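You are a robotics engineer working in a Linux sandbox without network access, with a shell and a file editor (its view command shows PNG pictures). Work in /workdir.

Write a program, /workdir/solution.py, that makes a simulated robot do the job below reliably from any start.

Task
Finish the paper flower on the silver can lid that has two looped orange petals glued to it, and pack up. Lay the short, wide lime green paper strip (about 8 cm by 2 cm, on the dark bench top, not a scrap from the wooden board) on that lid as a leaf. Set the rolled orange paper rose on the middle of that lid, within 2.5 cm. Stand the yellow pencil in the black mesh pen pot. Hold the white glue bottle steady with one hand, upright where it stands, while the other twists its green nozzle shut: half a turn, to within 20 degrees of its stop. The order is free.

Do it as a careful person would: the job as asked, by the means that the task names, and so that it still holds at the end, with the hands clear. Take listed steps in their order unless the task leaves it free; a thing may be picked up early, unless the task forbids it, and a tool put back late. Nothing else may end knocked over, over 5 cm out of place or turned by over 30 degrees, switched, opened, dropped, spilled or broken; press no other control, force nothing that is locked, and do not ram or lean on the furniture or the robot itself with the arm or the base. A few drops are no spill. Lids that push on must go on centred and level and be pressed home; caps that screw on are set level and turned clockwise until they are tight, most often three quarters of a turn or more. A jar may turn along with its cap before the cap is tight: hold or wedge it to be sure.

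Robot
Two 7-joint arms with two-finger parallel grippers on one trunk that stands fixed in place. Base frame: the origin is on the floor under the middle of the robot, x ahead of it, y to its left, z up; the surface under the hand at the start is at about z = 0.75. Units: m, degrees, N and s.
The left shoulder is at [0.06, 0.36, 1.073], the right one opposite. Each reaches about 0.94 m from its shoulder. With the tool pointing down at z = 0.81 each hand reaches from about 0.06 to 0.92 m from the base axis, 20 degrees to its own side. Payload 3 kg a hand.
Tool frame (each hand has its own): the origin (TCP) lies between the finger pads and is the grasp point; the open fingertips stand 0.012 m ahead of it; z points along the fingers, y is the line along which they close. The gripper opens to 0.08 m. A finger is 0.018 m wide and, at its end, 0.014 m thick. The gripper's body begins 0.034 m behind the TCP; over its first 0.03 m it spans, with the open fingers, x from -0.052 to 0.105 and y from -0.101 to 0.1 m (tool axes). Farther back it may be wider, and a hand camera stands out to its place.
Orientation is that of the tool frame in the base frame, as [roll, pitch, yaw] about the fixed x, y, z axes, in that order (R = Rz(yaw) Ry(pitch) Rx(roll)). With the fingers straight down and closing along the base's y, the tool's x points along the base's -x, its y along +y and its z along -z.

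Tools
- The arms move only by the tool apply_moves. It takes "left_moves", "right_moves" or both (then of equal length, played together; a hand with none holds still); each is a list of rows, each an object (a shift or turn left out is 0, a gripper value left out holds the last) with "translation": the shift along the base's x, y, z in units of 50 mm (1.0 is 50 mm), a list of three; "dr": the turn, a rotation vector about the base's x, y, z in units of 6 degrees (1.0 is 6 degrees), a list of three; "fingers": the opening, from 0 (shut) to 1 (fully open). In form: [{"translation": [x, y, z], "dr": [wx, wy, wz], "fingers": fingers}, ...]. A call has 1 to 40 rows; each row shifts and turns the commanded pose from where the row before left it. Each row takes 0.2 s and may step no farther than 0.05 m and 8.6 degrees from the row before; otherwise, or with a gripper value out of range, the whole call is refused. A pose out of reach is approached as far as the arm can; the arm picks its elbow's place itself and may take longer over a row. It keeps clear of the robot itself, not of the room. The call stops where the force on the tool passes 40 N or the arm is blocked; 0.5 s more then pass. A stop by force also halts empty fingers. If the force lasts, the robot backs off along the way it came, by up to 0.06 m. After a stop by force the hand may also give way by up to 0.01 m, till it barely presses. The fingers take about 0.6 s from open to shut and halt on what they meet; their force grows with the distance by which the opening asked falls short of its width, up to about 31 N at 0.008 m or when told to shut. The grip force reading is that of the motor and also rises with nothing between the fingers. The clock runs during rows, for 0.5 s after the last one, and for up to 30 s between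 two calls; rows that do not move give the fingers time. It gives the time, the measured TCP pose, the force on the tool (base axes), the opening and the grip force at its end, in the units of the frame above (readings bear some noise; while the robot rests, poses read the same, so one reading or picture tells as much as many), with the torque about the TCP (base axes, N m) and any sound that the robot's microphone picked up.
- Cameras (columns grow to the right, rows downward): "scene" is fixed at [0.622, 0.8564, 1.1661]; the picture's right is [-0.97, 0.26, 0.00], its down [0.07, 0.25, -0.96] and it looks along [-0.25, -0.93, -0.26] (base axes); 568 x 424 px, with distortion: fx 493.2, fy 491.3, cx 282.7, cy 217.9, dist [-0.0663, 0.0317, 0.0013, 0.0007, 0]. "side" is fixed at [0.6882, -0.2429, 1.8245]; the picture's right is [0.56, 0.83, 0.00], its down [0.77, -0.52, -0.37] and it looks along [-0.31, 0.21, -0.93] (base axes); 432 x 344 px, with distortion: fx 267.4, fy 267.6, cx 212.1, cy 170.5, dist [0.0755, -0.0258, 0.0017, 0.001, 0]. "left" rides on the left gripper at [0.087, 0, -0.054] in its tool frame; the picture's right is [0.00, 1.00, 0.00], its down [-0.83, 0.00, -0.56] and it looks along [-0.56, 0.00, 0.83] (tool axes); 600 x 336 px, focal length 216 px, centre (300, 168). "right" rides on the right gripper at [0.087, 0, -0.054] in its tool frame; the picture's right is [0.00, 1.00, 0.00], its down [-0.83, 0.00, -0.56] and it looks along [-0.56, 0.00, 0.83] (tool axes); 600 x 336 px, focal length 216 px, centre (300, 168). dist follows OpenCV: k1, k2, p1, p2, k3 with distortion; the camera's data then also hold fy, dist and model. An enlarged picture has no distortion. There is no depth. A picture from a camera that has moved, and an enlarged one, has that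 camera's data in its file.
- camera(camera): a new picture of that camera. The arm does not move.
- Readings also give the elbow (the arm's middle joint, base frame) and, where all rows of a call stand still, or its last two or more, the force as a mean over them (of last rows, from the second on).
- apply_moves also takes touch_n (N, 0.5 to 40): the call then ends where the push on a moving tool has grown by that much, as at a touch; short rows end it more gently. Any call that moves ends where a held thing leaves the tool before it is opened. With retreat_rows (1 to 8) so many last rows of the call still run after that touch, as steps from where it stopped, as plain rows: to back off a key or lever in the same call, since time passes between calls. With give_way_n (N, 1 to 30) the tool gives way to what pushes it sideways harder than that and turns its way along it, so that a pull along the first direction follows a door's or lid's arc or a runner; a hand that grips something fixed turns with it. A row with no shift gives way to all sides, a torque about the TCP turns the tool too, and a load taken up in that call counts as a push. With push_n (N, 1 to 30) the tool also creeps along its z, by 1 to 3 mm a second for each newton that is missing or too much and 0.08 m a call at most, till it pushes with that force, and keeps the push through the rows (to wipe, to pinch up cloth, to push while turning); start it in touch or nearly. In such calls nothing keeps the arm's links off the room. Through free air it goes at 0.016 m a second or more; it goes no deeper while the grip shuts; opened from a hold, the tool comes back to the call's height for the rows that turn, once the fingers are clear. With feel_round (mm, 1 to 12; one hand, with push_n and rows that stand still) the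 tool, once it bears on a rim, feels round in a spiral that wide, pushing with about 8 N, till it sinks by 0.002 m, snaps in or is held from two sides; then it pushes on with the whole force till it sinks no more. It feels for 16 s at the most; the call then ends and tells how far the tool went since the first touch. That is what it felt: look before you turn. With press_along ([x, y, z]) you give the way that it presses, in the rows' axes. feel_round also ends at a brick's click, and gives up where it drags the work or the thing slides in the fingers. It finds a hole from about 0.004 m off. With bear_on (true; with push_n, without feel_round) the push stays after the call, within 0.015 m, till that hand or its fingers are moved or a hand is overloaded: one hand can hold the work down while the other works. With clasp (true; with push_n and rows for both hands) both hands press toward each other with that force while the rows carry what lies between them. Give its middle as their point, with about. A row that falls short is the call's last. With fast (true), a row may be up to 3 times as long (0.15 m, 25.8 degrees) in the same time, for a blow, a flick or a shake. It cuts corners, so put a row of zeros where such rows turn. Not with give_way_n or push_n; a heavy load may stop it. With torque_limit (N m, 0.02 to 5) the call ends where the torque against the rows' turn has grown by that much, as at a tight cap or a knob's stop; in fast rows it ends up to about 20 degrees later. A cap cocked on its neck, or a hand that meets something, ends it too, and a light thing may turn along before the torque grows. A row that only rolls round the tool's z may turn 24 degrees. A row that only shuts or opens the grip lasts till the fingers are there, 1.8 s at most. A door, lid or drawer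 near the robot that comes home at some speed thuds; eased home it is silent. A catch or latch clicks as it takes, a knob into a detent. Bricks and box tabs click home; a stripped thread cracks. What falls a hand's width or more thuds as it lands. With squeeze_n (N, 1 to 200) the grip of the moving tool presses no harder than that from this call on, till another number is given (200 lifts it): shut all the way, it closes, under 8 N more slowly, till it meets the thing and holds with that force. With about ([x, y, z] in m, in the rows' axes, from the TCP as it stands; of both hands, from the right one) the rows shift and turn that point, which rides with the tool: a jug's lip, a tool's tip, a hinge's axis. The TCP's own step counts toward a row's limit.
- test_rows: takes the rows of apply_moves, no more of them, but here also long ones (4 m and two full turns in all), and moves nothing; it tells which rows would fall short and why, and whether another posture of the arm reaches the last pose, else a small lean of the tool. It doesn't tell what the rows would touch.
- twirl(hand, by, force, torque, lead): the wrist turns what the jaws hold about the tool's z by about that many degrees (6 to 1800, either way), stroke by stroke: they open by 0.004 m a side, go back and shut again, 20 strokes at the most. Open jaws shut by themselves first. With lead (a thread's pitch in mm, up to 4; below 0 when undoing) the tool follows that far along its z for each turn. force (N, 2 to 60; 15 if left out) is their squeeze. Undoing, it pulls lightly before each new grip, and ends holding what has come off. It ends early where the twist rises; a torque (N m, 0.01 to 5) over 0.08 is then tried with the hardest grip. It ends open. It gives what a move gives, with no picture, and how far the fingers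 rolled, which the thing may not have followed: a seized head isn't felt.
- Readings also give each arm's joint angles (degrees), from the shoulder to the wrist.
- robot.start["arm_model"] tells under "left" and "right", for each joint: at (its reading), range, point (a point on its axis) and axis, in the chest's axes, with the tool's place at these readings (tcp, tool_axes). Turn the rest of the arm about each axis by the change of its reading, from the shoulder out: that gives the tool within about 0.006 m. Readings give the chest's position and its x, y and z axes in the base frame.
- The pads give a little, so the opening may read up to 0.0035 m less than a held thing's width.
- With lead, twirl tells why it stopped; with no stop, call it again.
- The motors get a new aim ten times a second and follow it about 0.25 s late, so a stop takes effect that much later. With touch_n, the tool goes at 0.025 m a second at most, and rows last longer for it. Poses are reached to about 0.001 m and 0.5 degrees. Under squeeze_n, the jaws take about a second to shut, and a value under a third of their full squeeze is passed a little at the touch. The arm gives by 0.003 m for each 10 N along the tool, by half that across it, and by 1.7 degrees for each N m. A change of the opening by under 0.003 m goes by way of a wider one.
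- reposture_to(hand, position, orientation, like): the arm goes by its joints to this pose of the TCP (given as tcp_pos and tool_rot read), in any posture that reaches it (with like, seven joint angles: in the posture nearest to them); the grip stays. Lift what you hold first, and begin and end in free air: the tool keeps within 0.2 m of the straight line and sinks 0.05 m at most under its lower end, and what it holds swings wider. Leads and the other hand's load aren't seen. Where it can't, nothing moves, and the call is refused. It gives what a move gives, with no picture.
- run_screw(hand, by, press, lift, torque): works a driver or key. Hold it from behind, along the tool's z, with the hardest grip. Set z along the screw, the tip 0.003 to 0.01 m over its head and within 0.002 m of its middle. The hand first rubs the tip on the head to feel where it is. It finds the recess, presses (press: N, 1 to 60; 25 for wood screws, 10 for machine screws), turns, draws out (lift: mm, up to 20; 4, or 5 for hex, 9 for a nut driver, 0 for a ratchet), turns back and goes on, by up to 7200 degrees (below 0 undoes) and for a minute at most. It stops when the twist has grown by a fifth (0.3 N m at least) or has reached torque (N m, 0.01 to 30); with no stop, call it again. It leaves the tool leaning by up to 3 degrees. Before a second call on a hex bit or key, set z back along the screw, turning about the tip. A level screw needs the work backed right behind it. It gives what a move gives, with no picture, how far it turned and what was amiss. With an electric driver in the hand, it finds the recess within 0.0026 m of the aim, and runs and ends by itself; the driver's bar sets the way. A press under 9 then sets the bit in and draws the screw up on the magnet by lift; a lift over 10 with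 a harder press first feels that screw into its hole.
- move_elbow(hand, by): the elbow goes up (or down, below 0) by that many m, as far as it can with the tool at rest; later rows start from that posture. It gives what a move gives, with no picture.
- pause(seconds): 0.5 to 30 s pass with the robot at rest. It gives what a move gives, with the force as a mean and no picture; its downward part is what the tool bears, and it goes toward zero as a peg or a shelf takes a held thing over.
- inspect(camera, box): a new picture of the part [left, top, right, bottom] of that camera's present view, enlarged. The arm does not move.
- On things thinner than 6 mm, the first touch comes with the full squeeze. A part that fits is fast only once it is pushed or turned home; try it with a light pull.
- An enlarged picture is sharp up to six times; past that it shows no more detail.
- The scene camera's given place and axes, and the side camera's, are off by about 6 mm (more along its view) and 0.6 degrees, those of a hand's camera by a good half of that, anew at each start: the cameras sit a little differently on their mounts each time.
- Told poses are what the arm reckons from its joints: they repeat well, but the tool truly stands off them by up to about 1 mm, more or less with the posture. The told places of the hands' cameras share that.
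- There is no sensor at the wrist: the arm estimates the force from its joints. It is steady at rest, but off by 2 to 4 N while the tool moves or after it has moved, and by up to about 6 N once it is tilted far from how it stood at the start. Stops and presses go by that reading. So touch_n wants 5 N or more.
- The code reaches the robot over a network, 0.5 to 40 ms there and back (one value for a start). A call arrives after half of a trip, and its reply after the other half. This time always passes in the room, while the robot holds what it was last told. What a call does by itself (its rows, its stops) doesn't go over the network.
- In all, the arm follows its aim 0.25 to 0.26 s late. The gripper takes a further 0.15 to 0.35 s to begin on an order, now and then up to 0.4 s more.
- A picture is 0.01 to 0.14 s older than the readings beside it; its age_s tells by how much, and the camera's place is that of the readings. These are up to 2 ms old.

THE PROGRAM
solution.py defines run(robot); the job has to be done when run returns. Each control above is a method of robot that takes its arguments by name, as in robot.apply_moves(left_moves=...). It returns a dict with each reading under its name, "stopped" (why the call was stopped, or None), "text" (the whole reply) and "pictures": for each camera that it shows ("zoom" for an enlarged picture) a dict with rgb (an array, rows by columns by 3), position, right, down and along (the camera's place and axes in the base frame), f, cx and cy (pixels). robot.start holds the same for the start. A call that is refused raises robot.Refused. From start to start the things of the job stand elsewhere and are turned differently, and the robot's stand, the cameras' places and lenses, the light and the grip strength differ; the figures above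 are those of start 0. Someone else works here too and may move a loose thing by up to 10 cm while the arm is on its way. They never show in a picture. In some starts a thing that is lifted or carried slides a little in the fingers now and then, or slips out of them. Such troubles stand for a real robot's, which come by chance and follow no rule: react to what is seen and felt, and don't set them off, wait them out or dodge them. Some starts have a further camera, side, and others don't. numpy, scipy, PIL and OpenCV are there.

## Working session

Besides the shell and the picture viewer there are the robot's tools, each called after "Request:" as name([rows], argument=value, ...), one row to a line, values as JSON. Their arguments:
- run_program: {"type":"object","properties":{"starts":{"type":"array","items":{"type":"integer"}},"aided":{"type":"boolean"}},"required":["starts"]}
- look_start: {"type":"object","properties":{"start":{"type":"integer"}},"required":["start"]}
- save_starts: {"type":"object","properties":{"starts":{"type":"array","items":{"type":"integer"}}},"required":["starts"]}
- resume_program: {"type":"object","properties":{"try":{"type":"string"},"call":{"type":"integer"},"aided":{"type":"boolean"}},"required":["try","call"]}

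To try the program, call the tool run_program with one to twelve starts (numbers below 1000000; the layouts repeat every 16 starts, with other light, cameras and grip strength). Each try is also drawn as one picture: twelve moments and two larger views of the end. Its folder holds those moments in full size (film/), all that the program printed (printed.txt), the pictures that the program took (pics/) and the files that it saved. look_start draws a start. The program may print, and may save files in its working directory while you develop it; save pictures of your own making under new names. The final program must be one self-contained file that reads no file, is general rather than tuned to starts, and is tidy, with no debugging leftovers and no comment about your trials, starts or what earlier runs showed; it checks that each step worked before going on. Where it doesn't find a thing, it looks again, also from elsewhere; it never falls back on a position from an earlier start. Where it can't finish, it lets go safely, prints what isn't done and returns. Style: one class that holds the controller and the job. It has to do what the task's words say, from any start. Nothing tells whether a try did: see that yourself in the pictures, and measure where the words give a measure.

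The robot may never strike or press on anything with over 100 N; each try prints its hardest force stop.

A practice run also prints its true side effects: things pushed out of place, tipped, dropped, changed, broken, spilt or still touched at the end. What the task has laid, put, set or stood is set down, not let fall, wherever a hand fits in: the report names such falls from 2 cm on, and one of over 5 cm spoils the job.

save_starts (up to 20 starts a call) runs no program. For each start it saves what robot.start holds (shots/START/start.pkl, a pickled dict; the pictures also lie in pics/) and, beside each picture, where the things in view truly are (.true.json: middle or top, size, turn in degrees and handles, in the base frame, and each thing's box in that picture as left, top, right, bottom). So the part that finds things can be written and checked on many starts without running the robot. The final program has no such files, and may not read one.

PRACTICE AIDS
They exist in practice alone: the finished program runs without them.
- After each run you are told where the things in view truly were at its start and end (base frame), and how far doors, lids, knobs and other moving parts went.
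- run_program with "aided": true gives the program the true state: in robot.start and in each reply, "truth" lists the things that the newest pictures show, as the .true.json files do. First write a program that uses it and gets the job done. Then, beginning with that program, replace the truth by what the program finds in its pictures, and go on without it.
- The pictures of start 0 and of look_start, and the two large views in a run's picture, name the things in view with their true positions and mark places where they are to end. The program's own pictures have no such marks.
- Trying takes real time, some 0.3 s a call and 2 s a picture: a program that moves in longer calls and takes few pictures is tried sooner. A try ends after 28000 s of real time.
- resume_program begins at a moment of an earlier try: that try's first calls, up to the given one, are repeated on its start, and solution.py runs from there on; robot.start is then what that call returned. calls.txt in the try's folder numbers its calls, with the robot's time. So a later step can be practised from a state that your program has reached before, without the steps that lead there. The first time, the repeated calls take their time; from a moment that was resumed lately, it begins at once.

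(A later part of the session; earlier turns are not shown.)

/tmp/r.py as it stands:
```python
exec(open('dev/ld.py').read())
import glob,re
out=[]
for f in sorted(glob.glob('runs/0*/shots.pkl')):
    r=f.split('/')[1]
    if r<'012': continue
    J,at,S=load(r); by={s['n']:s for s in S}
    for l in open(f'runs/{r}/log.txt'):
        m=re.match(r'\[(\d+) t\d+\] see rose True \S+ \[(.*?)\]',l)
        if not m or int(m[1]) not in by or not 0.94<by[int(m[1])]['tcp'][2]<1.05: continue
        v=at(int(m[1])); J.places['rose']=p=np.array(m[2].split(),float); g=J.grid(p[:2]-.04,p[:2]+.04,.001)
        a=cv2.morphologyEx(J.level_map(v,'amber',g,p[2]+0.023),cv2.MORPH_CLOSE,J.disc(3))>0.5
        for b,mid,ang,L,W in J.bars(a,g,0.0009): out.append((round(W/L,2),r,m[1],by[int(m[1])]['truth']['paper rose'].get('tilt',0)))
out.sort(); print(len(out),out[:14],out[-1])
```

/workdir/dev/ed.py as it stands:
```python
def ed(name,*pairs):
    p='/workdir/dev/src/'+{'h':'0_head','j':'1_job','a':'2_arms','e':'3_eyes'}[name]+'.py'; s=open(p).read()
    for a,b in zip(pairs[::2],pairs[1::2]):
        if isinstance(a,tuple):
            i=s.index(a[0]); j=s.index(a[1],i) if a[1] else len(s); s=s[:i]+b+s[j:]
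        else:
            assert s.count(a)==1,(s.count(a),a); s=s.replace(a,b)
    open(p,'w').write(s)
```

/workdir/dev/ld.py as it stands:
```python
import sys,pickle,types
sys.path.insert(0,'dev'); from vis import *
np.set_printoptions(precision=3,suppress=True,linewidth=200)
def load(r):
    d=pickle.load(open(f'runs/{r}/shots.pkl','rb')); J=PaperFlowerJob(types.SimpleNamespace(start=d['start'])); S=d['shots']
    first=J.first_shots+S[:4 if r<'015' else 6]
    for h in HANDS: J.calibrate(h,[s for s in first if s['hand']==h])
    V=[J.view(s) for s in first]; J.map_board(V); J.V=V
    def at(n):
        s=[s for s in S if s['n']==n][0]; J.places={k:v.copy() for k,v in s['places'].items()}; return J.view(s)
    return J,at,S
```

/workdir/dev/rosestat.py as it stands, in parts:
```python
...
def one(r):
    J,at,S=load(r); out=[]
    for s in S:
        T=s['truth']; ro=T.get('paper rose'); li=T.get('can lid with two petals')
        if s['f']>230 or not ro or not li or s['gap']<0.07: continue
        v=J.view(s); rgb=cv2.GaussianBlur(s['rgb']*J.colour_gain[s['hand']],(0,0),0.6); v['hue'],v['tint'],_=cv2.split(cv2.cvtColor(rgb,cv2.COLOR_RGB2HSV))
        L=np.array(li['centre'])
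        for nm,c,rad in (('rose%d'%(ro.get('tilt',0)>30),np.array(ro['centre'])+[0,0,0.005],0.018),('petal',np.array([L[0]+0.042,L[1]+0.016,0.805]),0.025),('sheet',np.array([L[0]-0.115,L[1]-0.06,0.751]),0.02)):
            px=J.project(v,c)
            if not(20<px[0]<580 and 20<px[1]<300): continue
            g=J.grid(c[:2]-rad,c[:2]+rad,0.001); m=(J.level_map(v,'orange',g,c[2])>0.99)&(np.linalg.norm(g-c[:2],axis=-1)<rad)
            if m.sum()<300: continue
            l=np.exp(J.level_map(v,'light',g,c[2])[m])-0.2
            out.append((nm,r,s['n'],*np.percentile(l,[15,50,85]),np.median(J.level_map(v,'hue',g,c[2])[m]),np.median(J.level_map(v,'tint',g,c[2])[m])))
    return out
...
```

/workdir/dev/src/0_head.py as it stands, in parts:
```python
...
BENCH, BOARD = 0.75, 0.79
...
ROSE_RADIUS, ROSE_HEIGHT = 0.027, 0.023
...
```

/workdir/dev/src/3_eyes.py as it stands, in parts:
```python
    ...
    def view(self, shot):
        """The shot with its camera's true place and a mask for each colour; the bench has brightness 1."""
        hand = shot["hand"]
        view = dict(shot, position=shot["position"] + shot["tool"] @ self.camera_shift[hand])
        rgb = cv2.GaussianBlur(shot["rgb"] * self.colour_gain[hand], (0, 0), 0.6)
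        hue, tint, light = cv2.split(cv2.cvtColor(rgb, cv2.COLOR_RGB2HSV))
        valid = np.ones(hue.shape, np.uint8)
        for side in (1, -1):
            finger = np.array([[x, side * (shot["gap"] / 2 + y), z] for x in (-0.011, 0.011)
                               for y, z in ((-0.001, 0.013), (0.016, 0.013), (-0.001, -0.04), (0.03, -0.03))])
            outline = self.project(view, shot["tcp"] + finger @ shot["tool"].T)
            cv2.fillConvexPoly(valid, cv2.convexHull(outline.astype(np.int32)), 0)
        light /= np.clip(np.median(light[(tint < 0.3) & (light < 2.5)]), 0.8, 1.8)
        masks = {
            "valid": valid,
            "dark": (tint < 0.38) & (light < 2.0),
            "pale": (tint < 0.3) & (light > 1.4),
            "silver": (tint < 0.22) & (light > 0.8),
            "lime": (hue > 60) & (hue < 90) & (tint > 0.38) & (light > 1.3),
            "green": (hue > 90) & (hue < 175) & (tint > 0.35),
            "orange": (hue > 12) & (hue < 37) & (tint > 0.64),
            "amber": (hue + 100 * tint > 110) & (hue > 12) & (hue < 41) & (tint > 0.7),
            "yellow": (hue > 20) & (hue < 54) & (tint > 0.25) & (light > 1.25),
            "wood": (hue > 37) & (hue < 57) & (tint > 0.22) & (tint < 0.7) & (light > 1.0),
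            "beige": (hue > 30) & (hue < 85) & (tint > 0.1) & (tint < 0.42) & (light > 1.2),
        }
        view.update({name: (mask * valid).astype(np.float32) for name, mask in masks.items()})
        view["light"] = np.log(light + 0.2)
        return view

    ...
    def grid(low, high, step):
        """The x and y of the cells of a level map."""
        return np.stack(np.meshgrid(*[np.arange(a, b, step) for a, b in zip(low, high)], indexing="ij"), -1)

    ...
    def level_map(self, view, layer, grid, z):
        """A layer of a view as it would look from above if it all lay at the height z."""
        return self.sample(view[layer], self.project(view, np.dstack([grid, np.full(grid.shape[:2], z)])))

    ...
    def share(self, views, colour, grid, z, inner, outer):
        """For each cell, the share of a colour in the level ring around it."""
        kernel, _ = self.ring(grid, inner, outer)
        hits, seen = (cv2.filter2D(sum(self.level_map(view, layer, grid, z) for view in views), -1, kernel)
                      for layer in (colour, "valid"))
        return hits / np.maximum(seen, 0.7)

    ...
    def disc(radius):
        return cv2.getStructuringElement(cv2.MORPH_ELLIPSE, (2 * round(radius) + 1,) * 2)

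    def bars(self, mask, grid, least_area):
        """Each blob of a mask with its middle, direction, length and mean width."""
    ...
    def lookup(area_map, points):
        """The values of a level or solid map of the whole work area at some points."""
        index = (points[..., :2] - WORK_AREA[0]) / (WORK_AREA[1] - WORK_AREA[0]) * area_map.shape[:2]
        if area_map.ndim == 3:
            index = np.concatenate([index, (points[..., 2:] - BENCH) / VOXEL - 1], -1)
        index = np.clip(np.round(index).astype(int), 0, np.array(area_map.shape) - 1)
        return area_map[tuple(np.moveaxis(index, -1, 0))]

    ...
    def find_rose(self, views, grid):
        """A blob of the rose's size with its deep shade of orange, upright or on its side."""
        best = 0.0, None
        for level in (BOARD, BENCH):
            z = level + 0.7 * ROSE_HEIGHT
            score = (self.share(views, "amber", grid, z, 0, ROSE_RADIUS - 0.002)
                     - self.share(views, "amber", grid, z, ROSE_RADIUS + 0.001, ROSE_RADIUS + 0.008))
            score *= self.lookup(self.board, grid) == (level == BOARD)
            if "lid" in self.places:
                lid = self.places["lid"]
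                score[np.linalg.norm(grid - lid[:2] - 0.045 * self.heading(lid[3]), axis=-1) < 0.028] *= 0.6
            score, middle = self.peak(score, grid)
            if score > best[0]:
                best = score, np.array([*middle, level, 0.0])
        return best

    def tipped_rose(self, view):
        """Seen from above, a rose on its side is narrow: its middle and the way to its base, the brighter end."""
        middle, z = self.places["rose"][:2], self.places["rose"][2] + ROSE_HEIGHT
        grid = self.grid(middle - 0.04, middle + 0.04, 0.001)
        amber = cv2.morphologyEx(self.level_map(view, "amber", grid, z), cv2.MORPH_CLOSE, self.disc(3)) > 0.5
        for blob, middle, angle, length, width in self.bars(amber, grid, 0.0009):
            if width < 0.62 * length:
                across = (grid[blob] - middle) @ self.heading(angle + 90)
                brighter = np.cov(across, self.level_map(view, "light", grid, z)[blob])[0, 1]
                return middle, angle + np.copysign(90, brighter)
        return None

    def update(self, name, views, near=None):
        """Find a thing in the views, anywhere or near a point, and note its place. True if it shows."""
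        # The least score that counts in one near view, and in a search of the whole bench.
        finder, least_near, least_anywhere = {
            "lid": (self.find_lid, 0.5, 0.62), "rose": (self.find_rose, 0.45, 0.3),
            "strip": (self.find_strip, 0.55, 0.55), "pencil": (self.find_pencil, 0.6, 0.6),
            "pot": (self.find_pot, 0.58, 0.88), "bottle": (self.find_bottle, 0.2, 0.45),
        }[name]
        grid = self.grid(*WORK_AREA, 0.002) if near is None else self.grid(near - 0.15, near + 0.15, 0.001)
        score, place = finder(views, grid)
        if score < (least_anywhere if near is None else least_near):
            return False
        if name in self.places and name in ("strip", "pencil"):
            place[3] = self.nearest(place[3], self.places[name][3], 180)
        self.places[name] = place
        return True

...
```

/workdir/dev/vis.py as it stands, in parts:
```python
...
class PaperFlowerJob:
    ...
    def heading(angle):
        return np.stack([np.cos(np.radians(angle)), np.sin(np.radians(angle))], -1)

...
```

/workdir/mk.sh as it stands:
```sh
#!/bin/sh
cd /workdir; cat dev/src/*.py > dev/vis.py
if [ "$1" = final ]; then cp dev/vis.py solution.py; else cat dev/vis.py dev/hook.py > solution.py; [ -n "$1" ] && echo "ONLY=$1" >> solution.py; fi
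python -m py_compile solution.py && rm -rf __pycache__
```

Request:
run_program(starts=[1,13], aided=true)

```text
start 1: the program ran to its end; ended at 229 s after 138 calls; force stops 0; side effects: none; picture: runs/024_start1/film.png
truly, at the start (base frame, m): paper strip middle [0.43, -0.15, 0.75], its own corners [[0.389, -0.139, 0.75], [0.388, -0.158, 0.75], [0.471, -0.161, 0.75], [0.472, -0.142, 0.75]], 100% lying open; can lid with two petals middle [0.71, -0.069, 0.791], turned -90.0 degrees; paper rose middle [0.658, 0.1, 0.801], turned 75.0 degrees; pencil middle [0.45, 0.176, 0.753], turned 3.0 degrees; pen pot middle [0.251, 0.227, 0.799], turned 166.0 degrees; glue bottle middle [0.347, 0.111, 0.808], turned 52.0 degrees; glue nozzle middle [0.347, 0.111, 0.879], turned to 180.0 degrees (shut 0.0, open 180.0); hot glue stick middle [0.581, 0.488, 0.884], slid to 0.0 (shut 0.0, open 0.044); glue gun switch middle [0.62, 0.495, 0.907], slid to 0.0 (shut 0.0, open 0.012); glue gun middle [0.671, 0.504, 0.838], turned 10.0 degrees; glue gun trigger middle [0.666, 0.503, 0.849], slid to -0.0 (shut 0.0, open 0.01); glue bottle collar middle [0.347, 0.111, 0.861], turned 52.0 degrees; paper scrap middle [0.674, 0.25, 0.79], its own corners [[0.664, 0.257, 0.79], [0.669, 0.244, 0.79], [0.679, 0.236, 0.79], [0.683, 0.262, 0.79]], 100% lying open; tassel stand middle [0.722, 0.217, 0.838], turned -90.0 degrees; battery pack middle [0.65, 0.5, 0.761], turned 10.0 degrees
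truly, at the end (base frame, m): paper strip middle [0.43, -0.15, 0.75], its own corners [[0.389, -0.139, 0.75], [0.388, -0.158, 0.75], [0.471, -0.161, 0.75], [0.472, -0.142, 0.75]], 100% lying open; can lid with two petals middle [0.71, -0.069, 0.791], turned -90.0 degrees; paper rose middle [0.711, -0.069, 0.803], turned 66.0 degrees; pencil middle [0.45, 0.176, 0.753], turned 3.0 degrees; pen pot middle [0.251, 0.227, 0.799], turned 166.0 degrees; glue bottle middle [0.347, 0.111, 0.808], turned 52.0 degrees; glue nozzle middle [0.347, 0.111, 0.879], turned to 180.0 degrees (shut 0.0, open 180.0); paper petal middle [0.753, -0.066, 0.802], its own corners [[0.735, -0.06, 0.793], [0.738, -0.079, 0.792], [0.769, -0.073, 0.806], [0.766, -0.054, 0.806]], 99% lying open; paper petal middle [0.744, -0.044, 0.801], its own corners [[0.725, -0.044, 0.792], [0.734, -0.061, 0.793], [0.762, -0.044, 0.804], [0.753, -0.028, 0.804]], 100% lying open; ruler middle [0.735, -0.154, 0.791], turned -121.0 degrees; long bamboo stick middle [0.801, -0.008, 0.795], turned -74.0 degrees; paper scrap middle [0.797, -0.011, 0.79], its own corners [[0.782, 0.023, 0.79], [0.8, -0.05, 0.79], [0.816, -0.046, 0.79], [0.79, 0.028, 0.79]], 100% lying open; paper scrap middle [0.772, 0.027, 0.79], its own corners [[0.747, 0.061, 0.79], [0.788, -0.013, 0.79], [0.798, -0.006, 0.79], [0.756, 0.067, 0.79]], 100% lying open; zigzag paper strip middle [0.821, -0.125, 0.799], its own corners [[0.786, -0.079, 0.792], [0.774, -0.185, 0.792], [0.862, -0.183, 0.81], [0.833, -0.015, 0.793]], 100% lying open; paper scrap middle [0.817, -0.11, 0.79], its own corners [[0.806, -0.086, 0.79], [0.811, -0.137, 0.79], [0.83, -0.135, 0.79], [0.823, -0.081, 0.79]], 100% lying open; paper strip middle [0.757, -0.179, 0.792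], its own corners [[0.715, -0.171, 0.792], [0.715, -0.191, 0.792], [0.798, -0.188, 0.793], [0.798, -0.168, 0.792]], 100% lying open
truly, parts that move: glue nozzle turns from 0 (shut) to 180 (open) degrees: 180 at the start, 180 to 180 on the way, 180 at the end; hot glue stick slides from 0 (shut) to 44 (open) mm: 0 at the start, 0 to 0 on the way, 0 at the end; glue gun switch slides from 0 (shut) to 12 (open) mm: 0 at the start, 0 to 0 on the way, 0 at the end; glue gun trigger slides from 0 (shut) to 10 (open) mm: -0 at the start, -0 to -0 on the way, -0 at the end
Could not yet set the rose on the lid: the left hand fell short
Could not yet set the rose on the lid: dev tip
Could not yet set the rose on the lid: dev tip
All done.

start 13: the program ran to its end; ended at 154 s after 94 calls; force stops 0; side effects: none; picture: runs/024_start13/film.png
truly, at the start (base frame, m): paper strip middle [0.43, -0.2, 0.75], its own corners [[0.389, -0.189, 0.75], [0.388, -0.209, 0.75], [0.471, -0.211, 0.75], [0.472, -0.192, 0.75]], 100% lying open; can lid with two petals middle [0.709, -0.119, 0.791], turned -90.0 degrees; paper rose middle [0.678, 0.07, 0.801], turned -50.0 degrees; pencil middle [0.394, -0.102, 0.753], turned -81.0 degrees; pen pot middle [0.422, 0.356, 0.799], turned 95.0 degrees; glue bottle middle [0.307, 0.121, 0.808], turned 88.0 degrees; glue nozzle middle [0.307, 0.121, 0.879], turned to 180.0 degrees (shut 0.0, open 180.0); glue gun switch middle [0.621, 0.445, 0.907], slid to 0.0 (shut 0.0, open 0.012); hot glue stick middle [0.581, 0.438, 0.884], slid to 0.0 (shut 0.0, open 0.044); paper petal middle [0.753, -0.116, 0.802], its own corners [[0.735, -0.11, 0.793], [0.738, -0.129, 0.792], [0.769, -0.123, 0.806], [0.766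, -0.104, 0.806]], 99% lying open; paper petal middle [0.744, -0.094, 0.801], its own corners [[0.725, -0.094, 0.792], [0.734, -0.111, 0.793], [0.762, -0.094, 0.804], [0.753, -0.078, 0.804]], 100% lying open; ruler middle [0.735, -0.204, 0.791], turned -121.0 degrees; paper strip middle [0.757, -0.23, 0.792], its own corners [[0.715, -0.221, 0.792], [0.715, -0.241, 0.792], [0.798, -0.238, 0.793], [0.798, -0.218, 0.792]], 100% lying open; zigzag paper strip middle [0.821, -0.175, 0.799], its own corners [[0.786, -0.129, 0.792], [0.774, -0.235, 0.792], [0.862, -0.233, 0.81], [0.833, -0.066, 0.793]], 100% lying open; glue gun middle [0.671, 0.454, 0.838], turned 10.0 degrees; paper strip middle [0.78, -0.264, 0.792], its own corners [[0.802, -0.227, 0.79], [0.744, -0.287, 0.794], [0.758, -0.3, 0.794], [0.816, -0.241, 0.79]], 100% lying open
truly, at the end (base frame, m): paper strip middle [0.43, -0.2, 0.75], its own corners [[0.389, -0.189, 0.75], [0.388, -0.209, 0.75], [0.471, -0.211, 0.75], [0.472, -0.192, 0.75]], 100% lying open; can lid with two petals middle [0.709, -0.119, 0.791], turned -90.0 degrees; paper rose middle [0.712, -0.117, 0.803], turned -74.0 degrees; pencil middle [0.394, -0.102, 0.753], turned -81.0 degrees; pen pot middle [0.422, 0.356, 0.799], turned 95.0 degrees; glue bottle middle [0.307, 0.121, 0.808], turned 88.0 degrees; glue nozzle middle [0.307, 0.121, 0.879], turned to 180.0 degrees (shut 0.0, open 180.0); paper petal middle [0.753, -0.116, 0.802], its own corners [[0.735, -0.11, 0.793], [0.738, -0.129, 0.792], [0.769, -0.123, 0.806], [0.766, -0.104, 0.806]], 99% lying open; paper petal middle [0.744, -0.094, 0.801], its own corners [[0.725, -0.094, 0.792], [0.734, -0.111, 0.793], [0.762, -0.094, 0.804], [0.753, -0.078, 0.804]], 100% lying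 open; ruler middle [0.735, -0.204, 0.791], turned -121.0 degrees; long bamboo stick middle [0.801, -0.059, 0.795], turned -74.0 degrees; paper scrap middle [0.797, -0.061, 0.79], its own corners [[0.782, -0.027, 0.79], [0.8, -0.1, 0.79], [0.816, -0.096, 0.79], [0.79, -0.022, 0.79]], 100% lying open; paper scrap middle [0.772, -0.023, 0.79], its own corners [[0.747, 0.011, 0.79], [0.788, -0.063, 0.79], [0.798, -0.056, 0.79], [0.756, 0.017, 0.79]], 100% lying open; zigzag paper strip middle [0.821, -0.175, 0.799], its own corners [[0.786, -0.129, 0.792], [0.774, -0.235, 0.792], [0.862, -0.233, 0.81], [0.833, -0.066, 0.793]], 100% lying open; paper scrap middle [0.817, -0.16, 0.79], its own corners [[0.806, -0.137, 0.79], [0.811, -0.187, 0.79], [0.83, -0.185, 0.79], [0.823, -0.131, 0.79]], 100% lying open; paper strip middle [0.757, -0.23, 0.792], its own corners [[0.715, -0.221, 0.792], [0.715, -0.241, 0.792], [0.798, -0.238, 0.793], [0.798, -0.218, 0.792]], 100% lying open
truly, parts that move: glue nozzle turns from 0 (shut) to 180 (open) degrees: 180 at the start, 180 to 180 on the way, 180 at the end; glue gun switch slides from 0 (shut) to 12 (open) mm: 0 at the start, 0 to 0 on the way, 0 at the end; hot glue stick slides from 0 (shut) to 44 (open) mm: 0 at the start, 0 to 0 on the way, 0 at the end; glue gun trigger slides from 0 (shut) to 10 (open) mm: -0 at the start, -0 to -0 on the way, -0 at the end
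Could not yet set the rose on the lid: stopped in row 10 (left hand): the held thing left the tool; the commanded pose is now the measured one
Could not yet set the rose on the lid: the right hand fell short
Could not yet set the rose on the lid: dev tip
All done.
```

```bash
cd /workdir && for r in 024_start1 024_start13; do echo $r; grep -E "on side|SETBACK|tipped at|SOUND|see rose False|see lid False|lower True|grip" runs/$r/log.txt | cut -c1-170; done; cat > /tmp/v.py <<'E'
exec(open('dev/ld.py').read())
ims=[]
for r,n in (('018_start8',220),('018_start1',222),('012_start10',125),('021_start13',23),('016_start13',289),('012_start15',105)):
    J,at,S=load(r); v=at(n); c=np.array([s for s in S if s['n']==n][0]['truth']['paper rose']['centre']); g=J.grid(c[:2]-.05,c[:2]+.05,.0005)
    ims.append(np.vstack([J.level_map(v,'rgb',g,0.813)[...,::-1],np.dstack([J.level_map(v,'amber',g,0.813)*255]*3).astype(np.uint8)])[:400,:200])
cv2.imwrite('/tmp/a.png',np.hstack([cv2.resize(i,(200,400)) for i in ims]))
E
python /tmp/v.py
```

```text
024_start1
[25 t44] grip left 0.0531 7.1 [   0.658    0.098    0.806 -140.188  -44.901] [-0.3, -2.0, -1.1]
[27 t48] SETBACK RuntimeError: the left hand fell short ['attempt', 'set_rose', 'lower', 'lower', 'move']
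[37 t62] lower True dz 6.6 gap 0.08 [1.3, -1.1, -0.1]
[38 t68] grip left 0.0 4.9 [  0.658   0.099   0.814 -79.924 -45.002] [0.7, -2.5, -0.2]
[41 t75] lower True dz -2.1 gap 0.0 [0.8, 0.7, 2.3]
[43 t77] tipped at yaw 280
[43 t77] SETBACK RuntimeError: dev tip ['attempt', 'set_rose']
[67 t112] on side None [0.652 0.065 0.79  0.   ] TRUE [0.652, 0.065, 0.801] tilt 0
[75 t129] grip right 0.0519 4.6 [  0.652   0.065   0.807 139.959 -45.   ] [1.4, -0.8, -0.9]
[80 t138] tipped at yaw 140
[80 t138] SETBACK RuntimeError: dev tip ['attempt', 'set_rose']
[104 t172] on side (array([0.65 , 0.065]), np.float64(141.755383638086)) [0.653 0.063 0.79  0.   ] TRUE [0.65, 0.065, 0.814] tilt 75
[117 t194] on side None [0.628 0.082 0.79  0.   ] TRUE [0.628, 0.083, 0.801] tilt 0
[128 t216] grip right 0.0521 5.0 [ 0.629  0.083  0.806 30.     0.1  ] [1.1, -1.7, -0.7]
[138 t229] on side None [ 0.713 -0.068  0.79   0.   ] TRUE [0.711, -0.069, 0.803] tilt 0
024_start13
[25 t40] grip left 0.0517 4.7 [   0.682    0.07     0.808 -119.671  -45.   ] [1.1, -0.5, 1.8]
[26 t43] SETBACK RuntimeError: stopped in row 10 (left hand): the held thing left the tool; the commanded pose is now the measured one ['attempt', 'set_rose', 'move', 'ap
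[34 t57] SETBACK RuntimeError: the right hand fell short ['attempt', 'set_rose', 'lower', 'lower', 'move']
[43 t73] lower True dz 6.7 gap 0.08 [1.8, 2.7, 4.2]
[44 t79] grip left 0.0 4.5 [   0.682    0.07     0.814 -179.742  -45.2  ] [2.2, 1.1, 5.4]
[49 t88] tipped at yaw 180
[49 t88] SETBACK RuntimeError: dev tip ['attempt', 'set_rose']
[73 t122] on side None [0.636 0.065 0.79  0.   ] TRUE [0.634, 0.063, 0.801] tilt 0
[84 t142] grip right 0.052 6.2 [ 0.635  0.063  0.806 30.2   -0.1  ] [0.7, 0.4, 0.8]
[94 t154] on side None [ 0.715 -0.116  0.79   0.   ] TRUE [0.712, -0.117, 0.803] tilt 0
```

View /tmp/a.png

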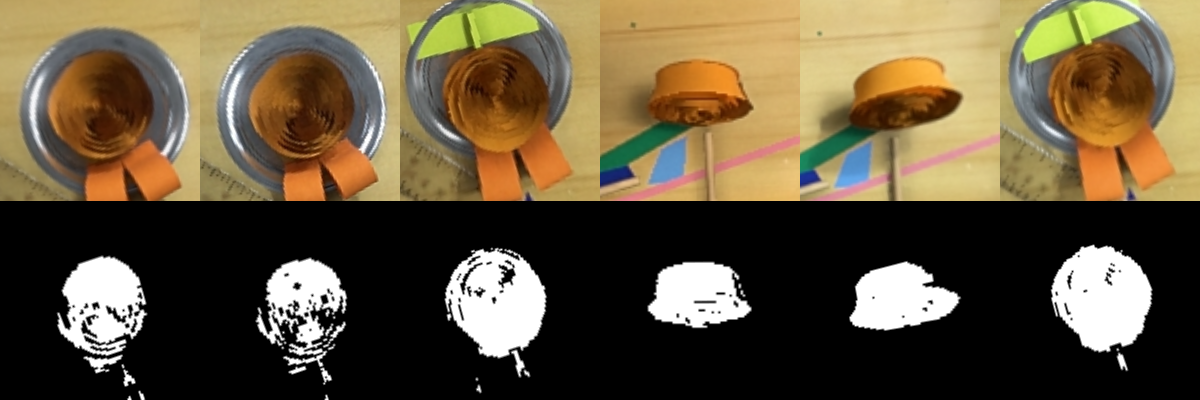

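```bash
cd /workdir && python dev/alltest.py rose 017 | grep -A2 -E "^rose [0-9]"; python - <<'E'
exec(open('dev/ed.py').read())
ed('e','''        view.update({name: (mask * valid)''','''        masks["orange"] |= masks["amber"]
        view.update({name: (mask * valid)''',
('            score = (self.share(views, "amber", grid, z, 0, ROSE','            if "lid" in self.places:\n                lid = self'),'''            score = (self.share(views, "orange", grid, z, 0, ROSE_RADIUS - 0.002)
                     - self.share(views, "orange", grid, z, ROSE_RADIUS + 0.001, ROSE_RADIUS + 0.008))
            score *= np.minimum(self.share(views, "amber", grid, z, 0, 0.7 * ROSE_RADIUS) / 0.55, 1)
            score *= self.lookup(self.board, grid) == (level == BOARD)
''',
('    def tipped_rose(self','    def update(self'),'''    def tipped_rose(self, view):
        """Seen from above, a rose on its side is narrow: its middle and the way to its base, the brighter end."""
        middle, z = self.places["rose"][:2], self.places["rose"][2] + ROSE_HEIGHT
        grid = self.grid(middle - 0.035, middle + 0.035, 0.001)
        orange = cv2.morphologyEx(self.level_map(view, "orange", grid, z), cv2.MORPH_CLOSE, self.disc(3)) > 0.5
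        for blob, middle, angle, _, _ in self.bars(orange, grid, 0.0009):
            if ndimage.distance_transform_edt(blob, 0.001).max() < 0.8 * ROSE_RADIUS:
                across = (grid[blob] - middle) @ self.heading(angle + 90)
                brighter = np.cov(across, self.level_map(view, "light", grid, z)[blob])[0, 1]
                return middle, angle + np.copysign(90, brighter)
        return None

''')
s=open('/tmp/r.py').read()
s=s.replace("p[:2]-.04,p[:2]+.04","p[:2]-.035,p[:2]+.035").replace("'amber'","'orange'").replace("round(W/L,2)","round(float(ndimage.distance_transform_edt(b).max()),1)")
open('/tmp/r.py','w').write(s)
E
./mk.sh; python /tmp/r.py; python dev/alltest.py rose
```

```text
rose 65 true [0.58 0.87 0.94] false [0.08 0.23 0.45] err [0.001 0.003]
   low [('18_start1', 222, 0.58), ('18_start8', 220, 0.71), ('17_start9', 131, 0.87)] 
   false [('24_start13', 81, 0.45, (0.1, -0.14)), ('17_start52', 132, 0.42, (0.05, -0.15)), ('17_start16', 118, 0.24, (0.05, -0.13))]
86 [(14.9, '024_start1', '104', 75), (16.5, '021_start13', '23', 71), (16.6, '016_start13', '337', 71), (16.8, '016_start13', '289', 71), (23.6, '014_start2', '200', 1), (23.6, '021_start13', '62', 0), (23.7, '014_start6', '167', 0), (23.8, '012_start0', '125', 0), (23.8, '014_start36', '154', 1), (23.8, '016_start14', '131', 0), (23.8, '017_start16', '131', 1), (23.8, '017_start52', '145', 1), (23.9, '017_start11', '131', 0), (23.9, '018_start8', '220', 0)] (25.1, '018_start1', '22', 0)
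rose 128 true [0.76 0.78 0.97] false [0.1 0.3 0.6] err [0.001 0.002]
   low [('16_start11', 184, 0.76), ('12_start8', 98, 0.77), ('12_start3', 138, 0.77)] 
   false [('24_start13', 81, 0.6, (0.1, -0.15)), ('17_start52', 132, 0.59, (0.05, -0.15)), ('12_start15', 93, 0.59, (0.06, -0.15))]
rose survey 30 true [0.68 0.78 0.85] false [0.07 0.12 0.13] err [0.002 0.004]
   low [('14_start7', 14, 0.68), ('14_start32', 14, 0.77), ('11_start5', 14, 0.79)] 
   false [('14_start36', 14, 0.13, (0.01, -0.03)), ('11_start5', 14, 0.13, (0.08, -0.09)), ('12_start3', 14, 0.12, (-0.0, -0.03))]
rosetipped 16 true [0.  0.  0.6] false [0.06 0.49 0.49] err [0.007 9.   ]
   low [('16_start13', 167, 0.0), ('16_start13', 208, 0.0), ('16_start13', 249, 0.0)] 
   false [('16_start13', 339, 0.49, (-0.01, 0.03)), ('16_start13', 291, 0.49, (-0.01, 0.03)), ('16_start13', 332, 0.22, (0.0, 0.03))]
rosetipped survey 1 true [0.45 0.45 0.45] false [0.05 0.05 0.05] err [0.01 0.01]
   low [('21_start13', 18, 0.45)] 
   false [('21_start13', 18, 0.05, (0.01, -0.03))]
```

```bash
cd /workdir && python - <<'E'
exec(open('dev/ed.py').read())
ed('e','< 0.8 * ROSE_RADIUS:','< 0.75 * ROSE_RADIUS:','< 0.028] *= 0.6','< 0.028] *= 0.4')
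E
./mk.sh; cat >> dev/hook.py <<'E'
E
cat > dev/end.py <<'E'
import sys,glob,re,pickle,numpy as np
# last seen true places of one aided batch, relative to the lid and the pot
for f in sorted(glob.glob(f'runs/{sys.argv[1]}_*/shots.pkl'),key=lambda f:int(re.findall(r'start(\d+)',f)[0])):
    T=pickle.load(open(f,'rb'))['shots'][-1]['truth']; c=lambda n:np.array(T[n]['centre']); L=c('can lid with two petals')
    print(f.split('/')[1],'strip %.0f'%(1000*np.linalg.norm((c('paper strip')-L)[:2])),'rose %.0f'%(1000*np.linalg.norm((c('paper rose')-L)[:2])),'tilt',T['paper rose'].get('tilt'),'nozzle',T['glue nozzle'].get('now'))
E
```

```text
(no output)
```

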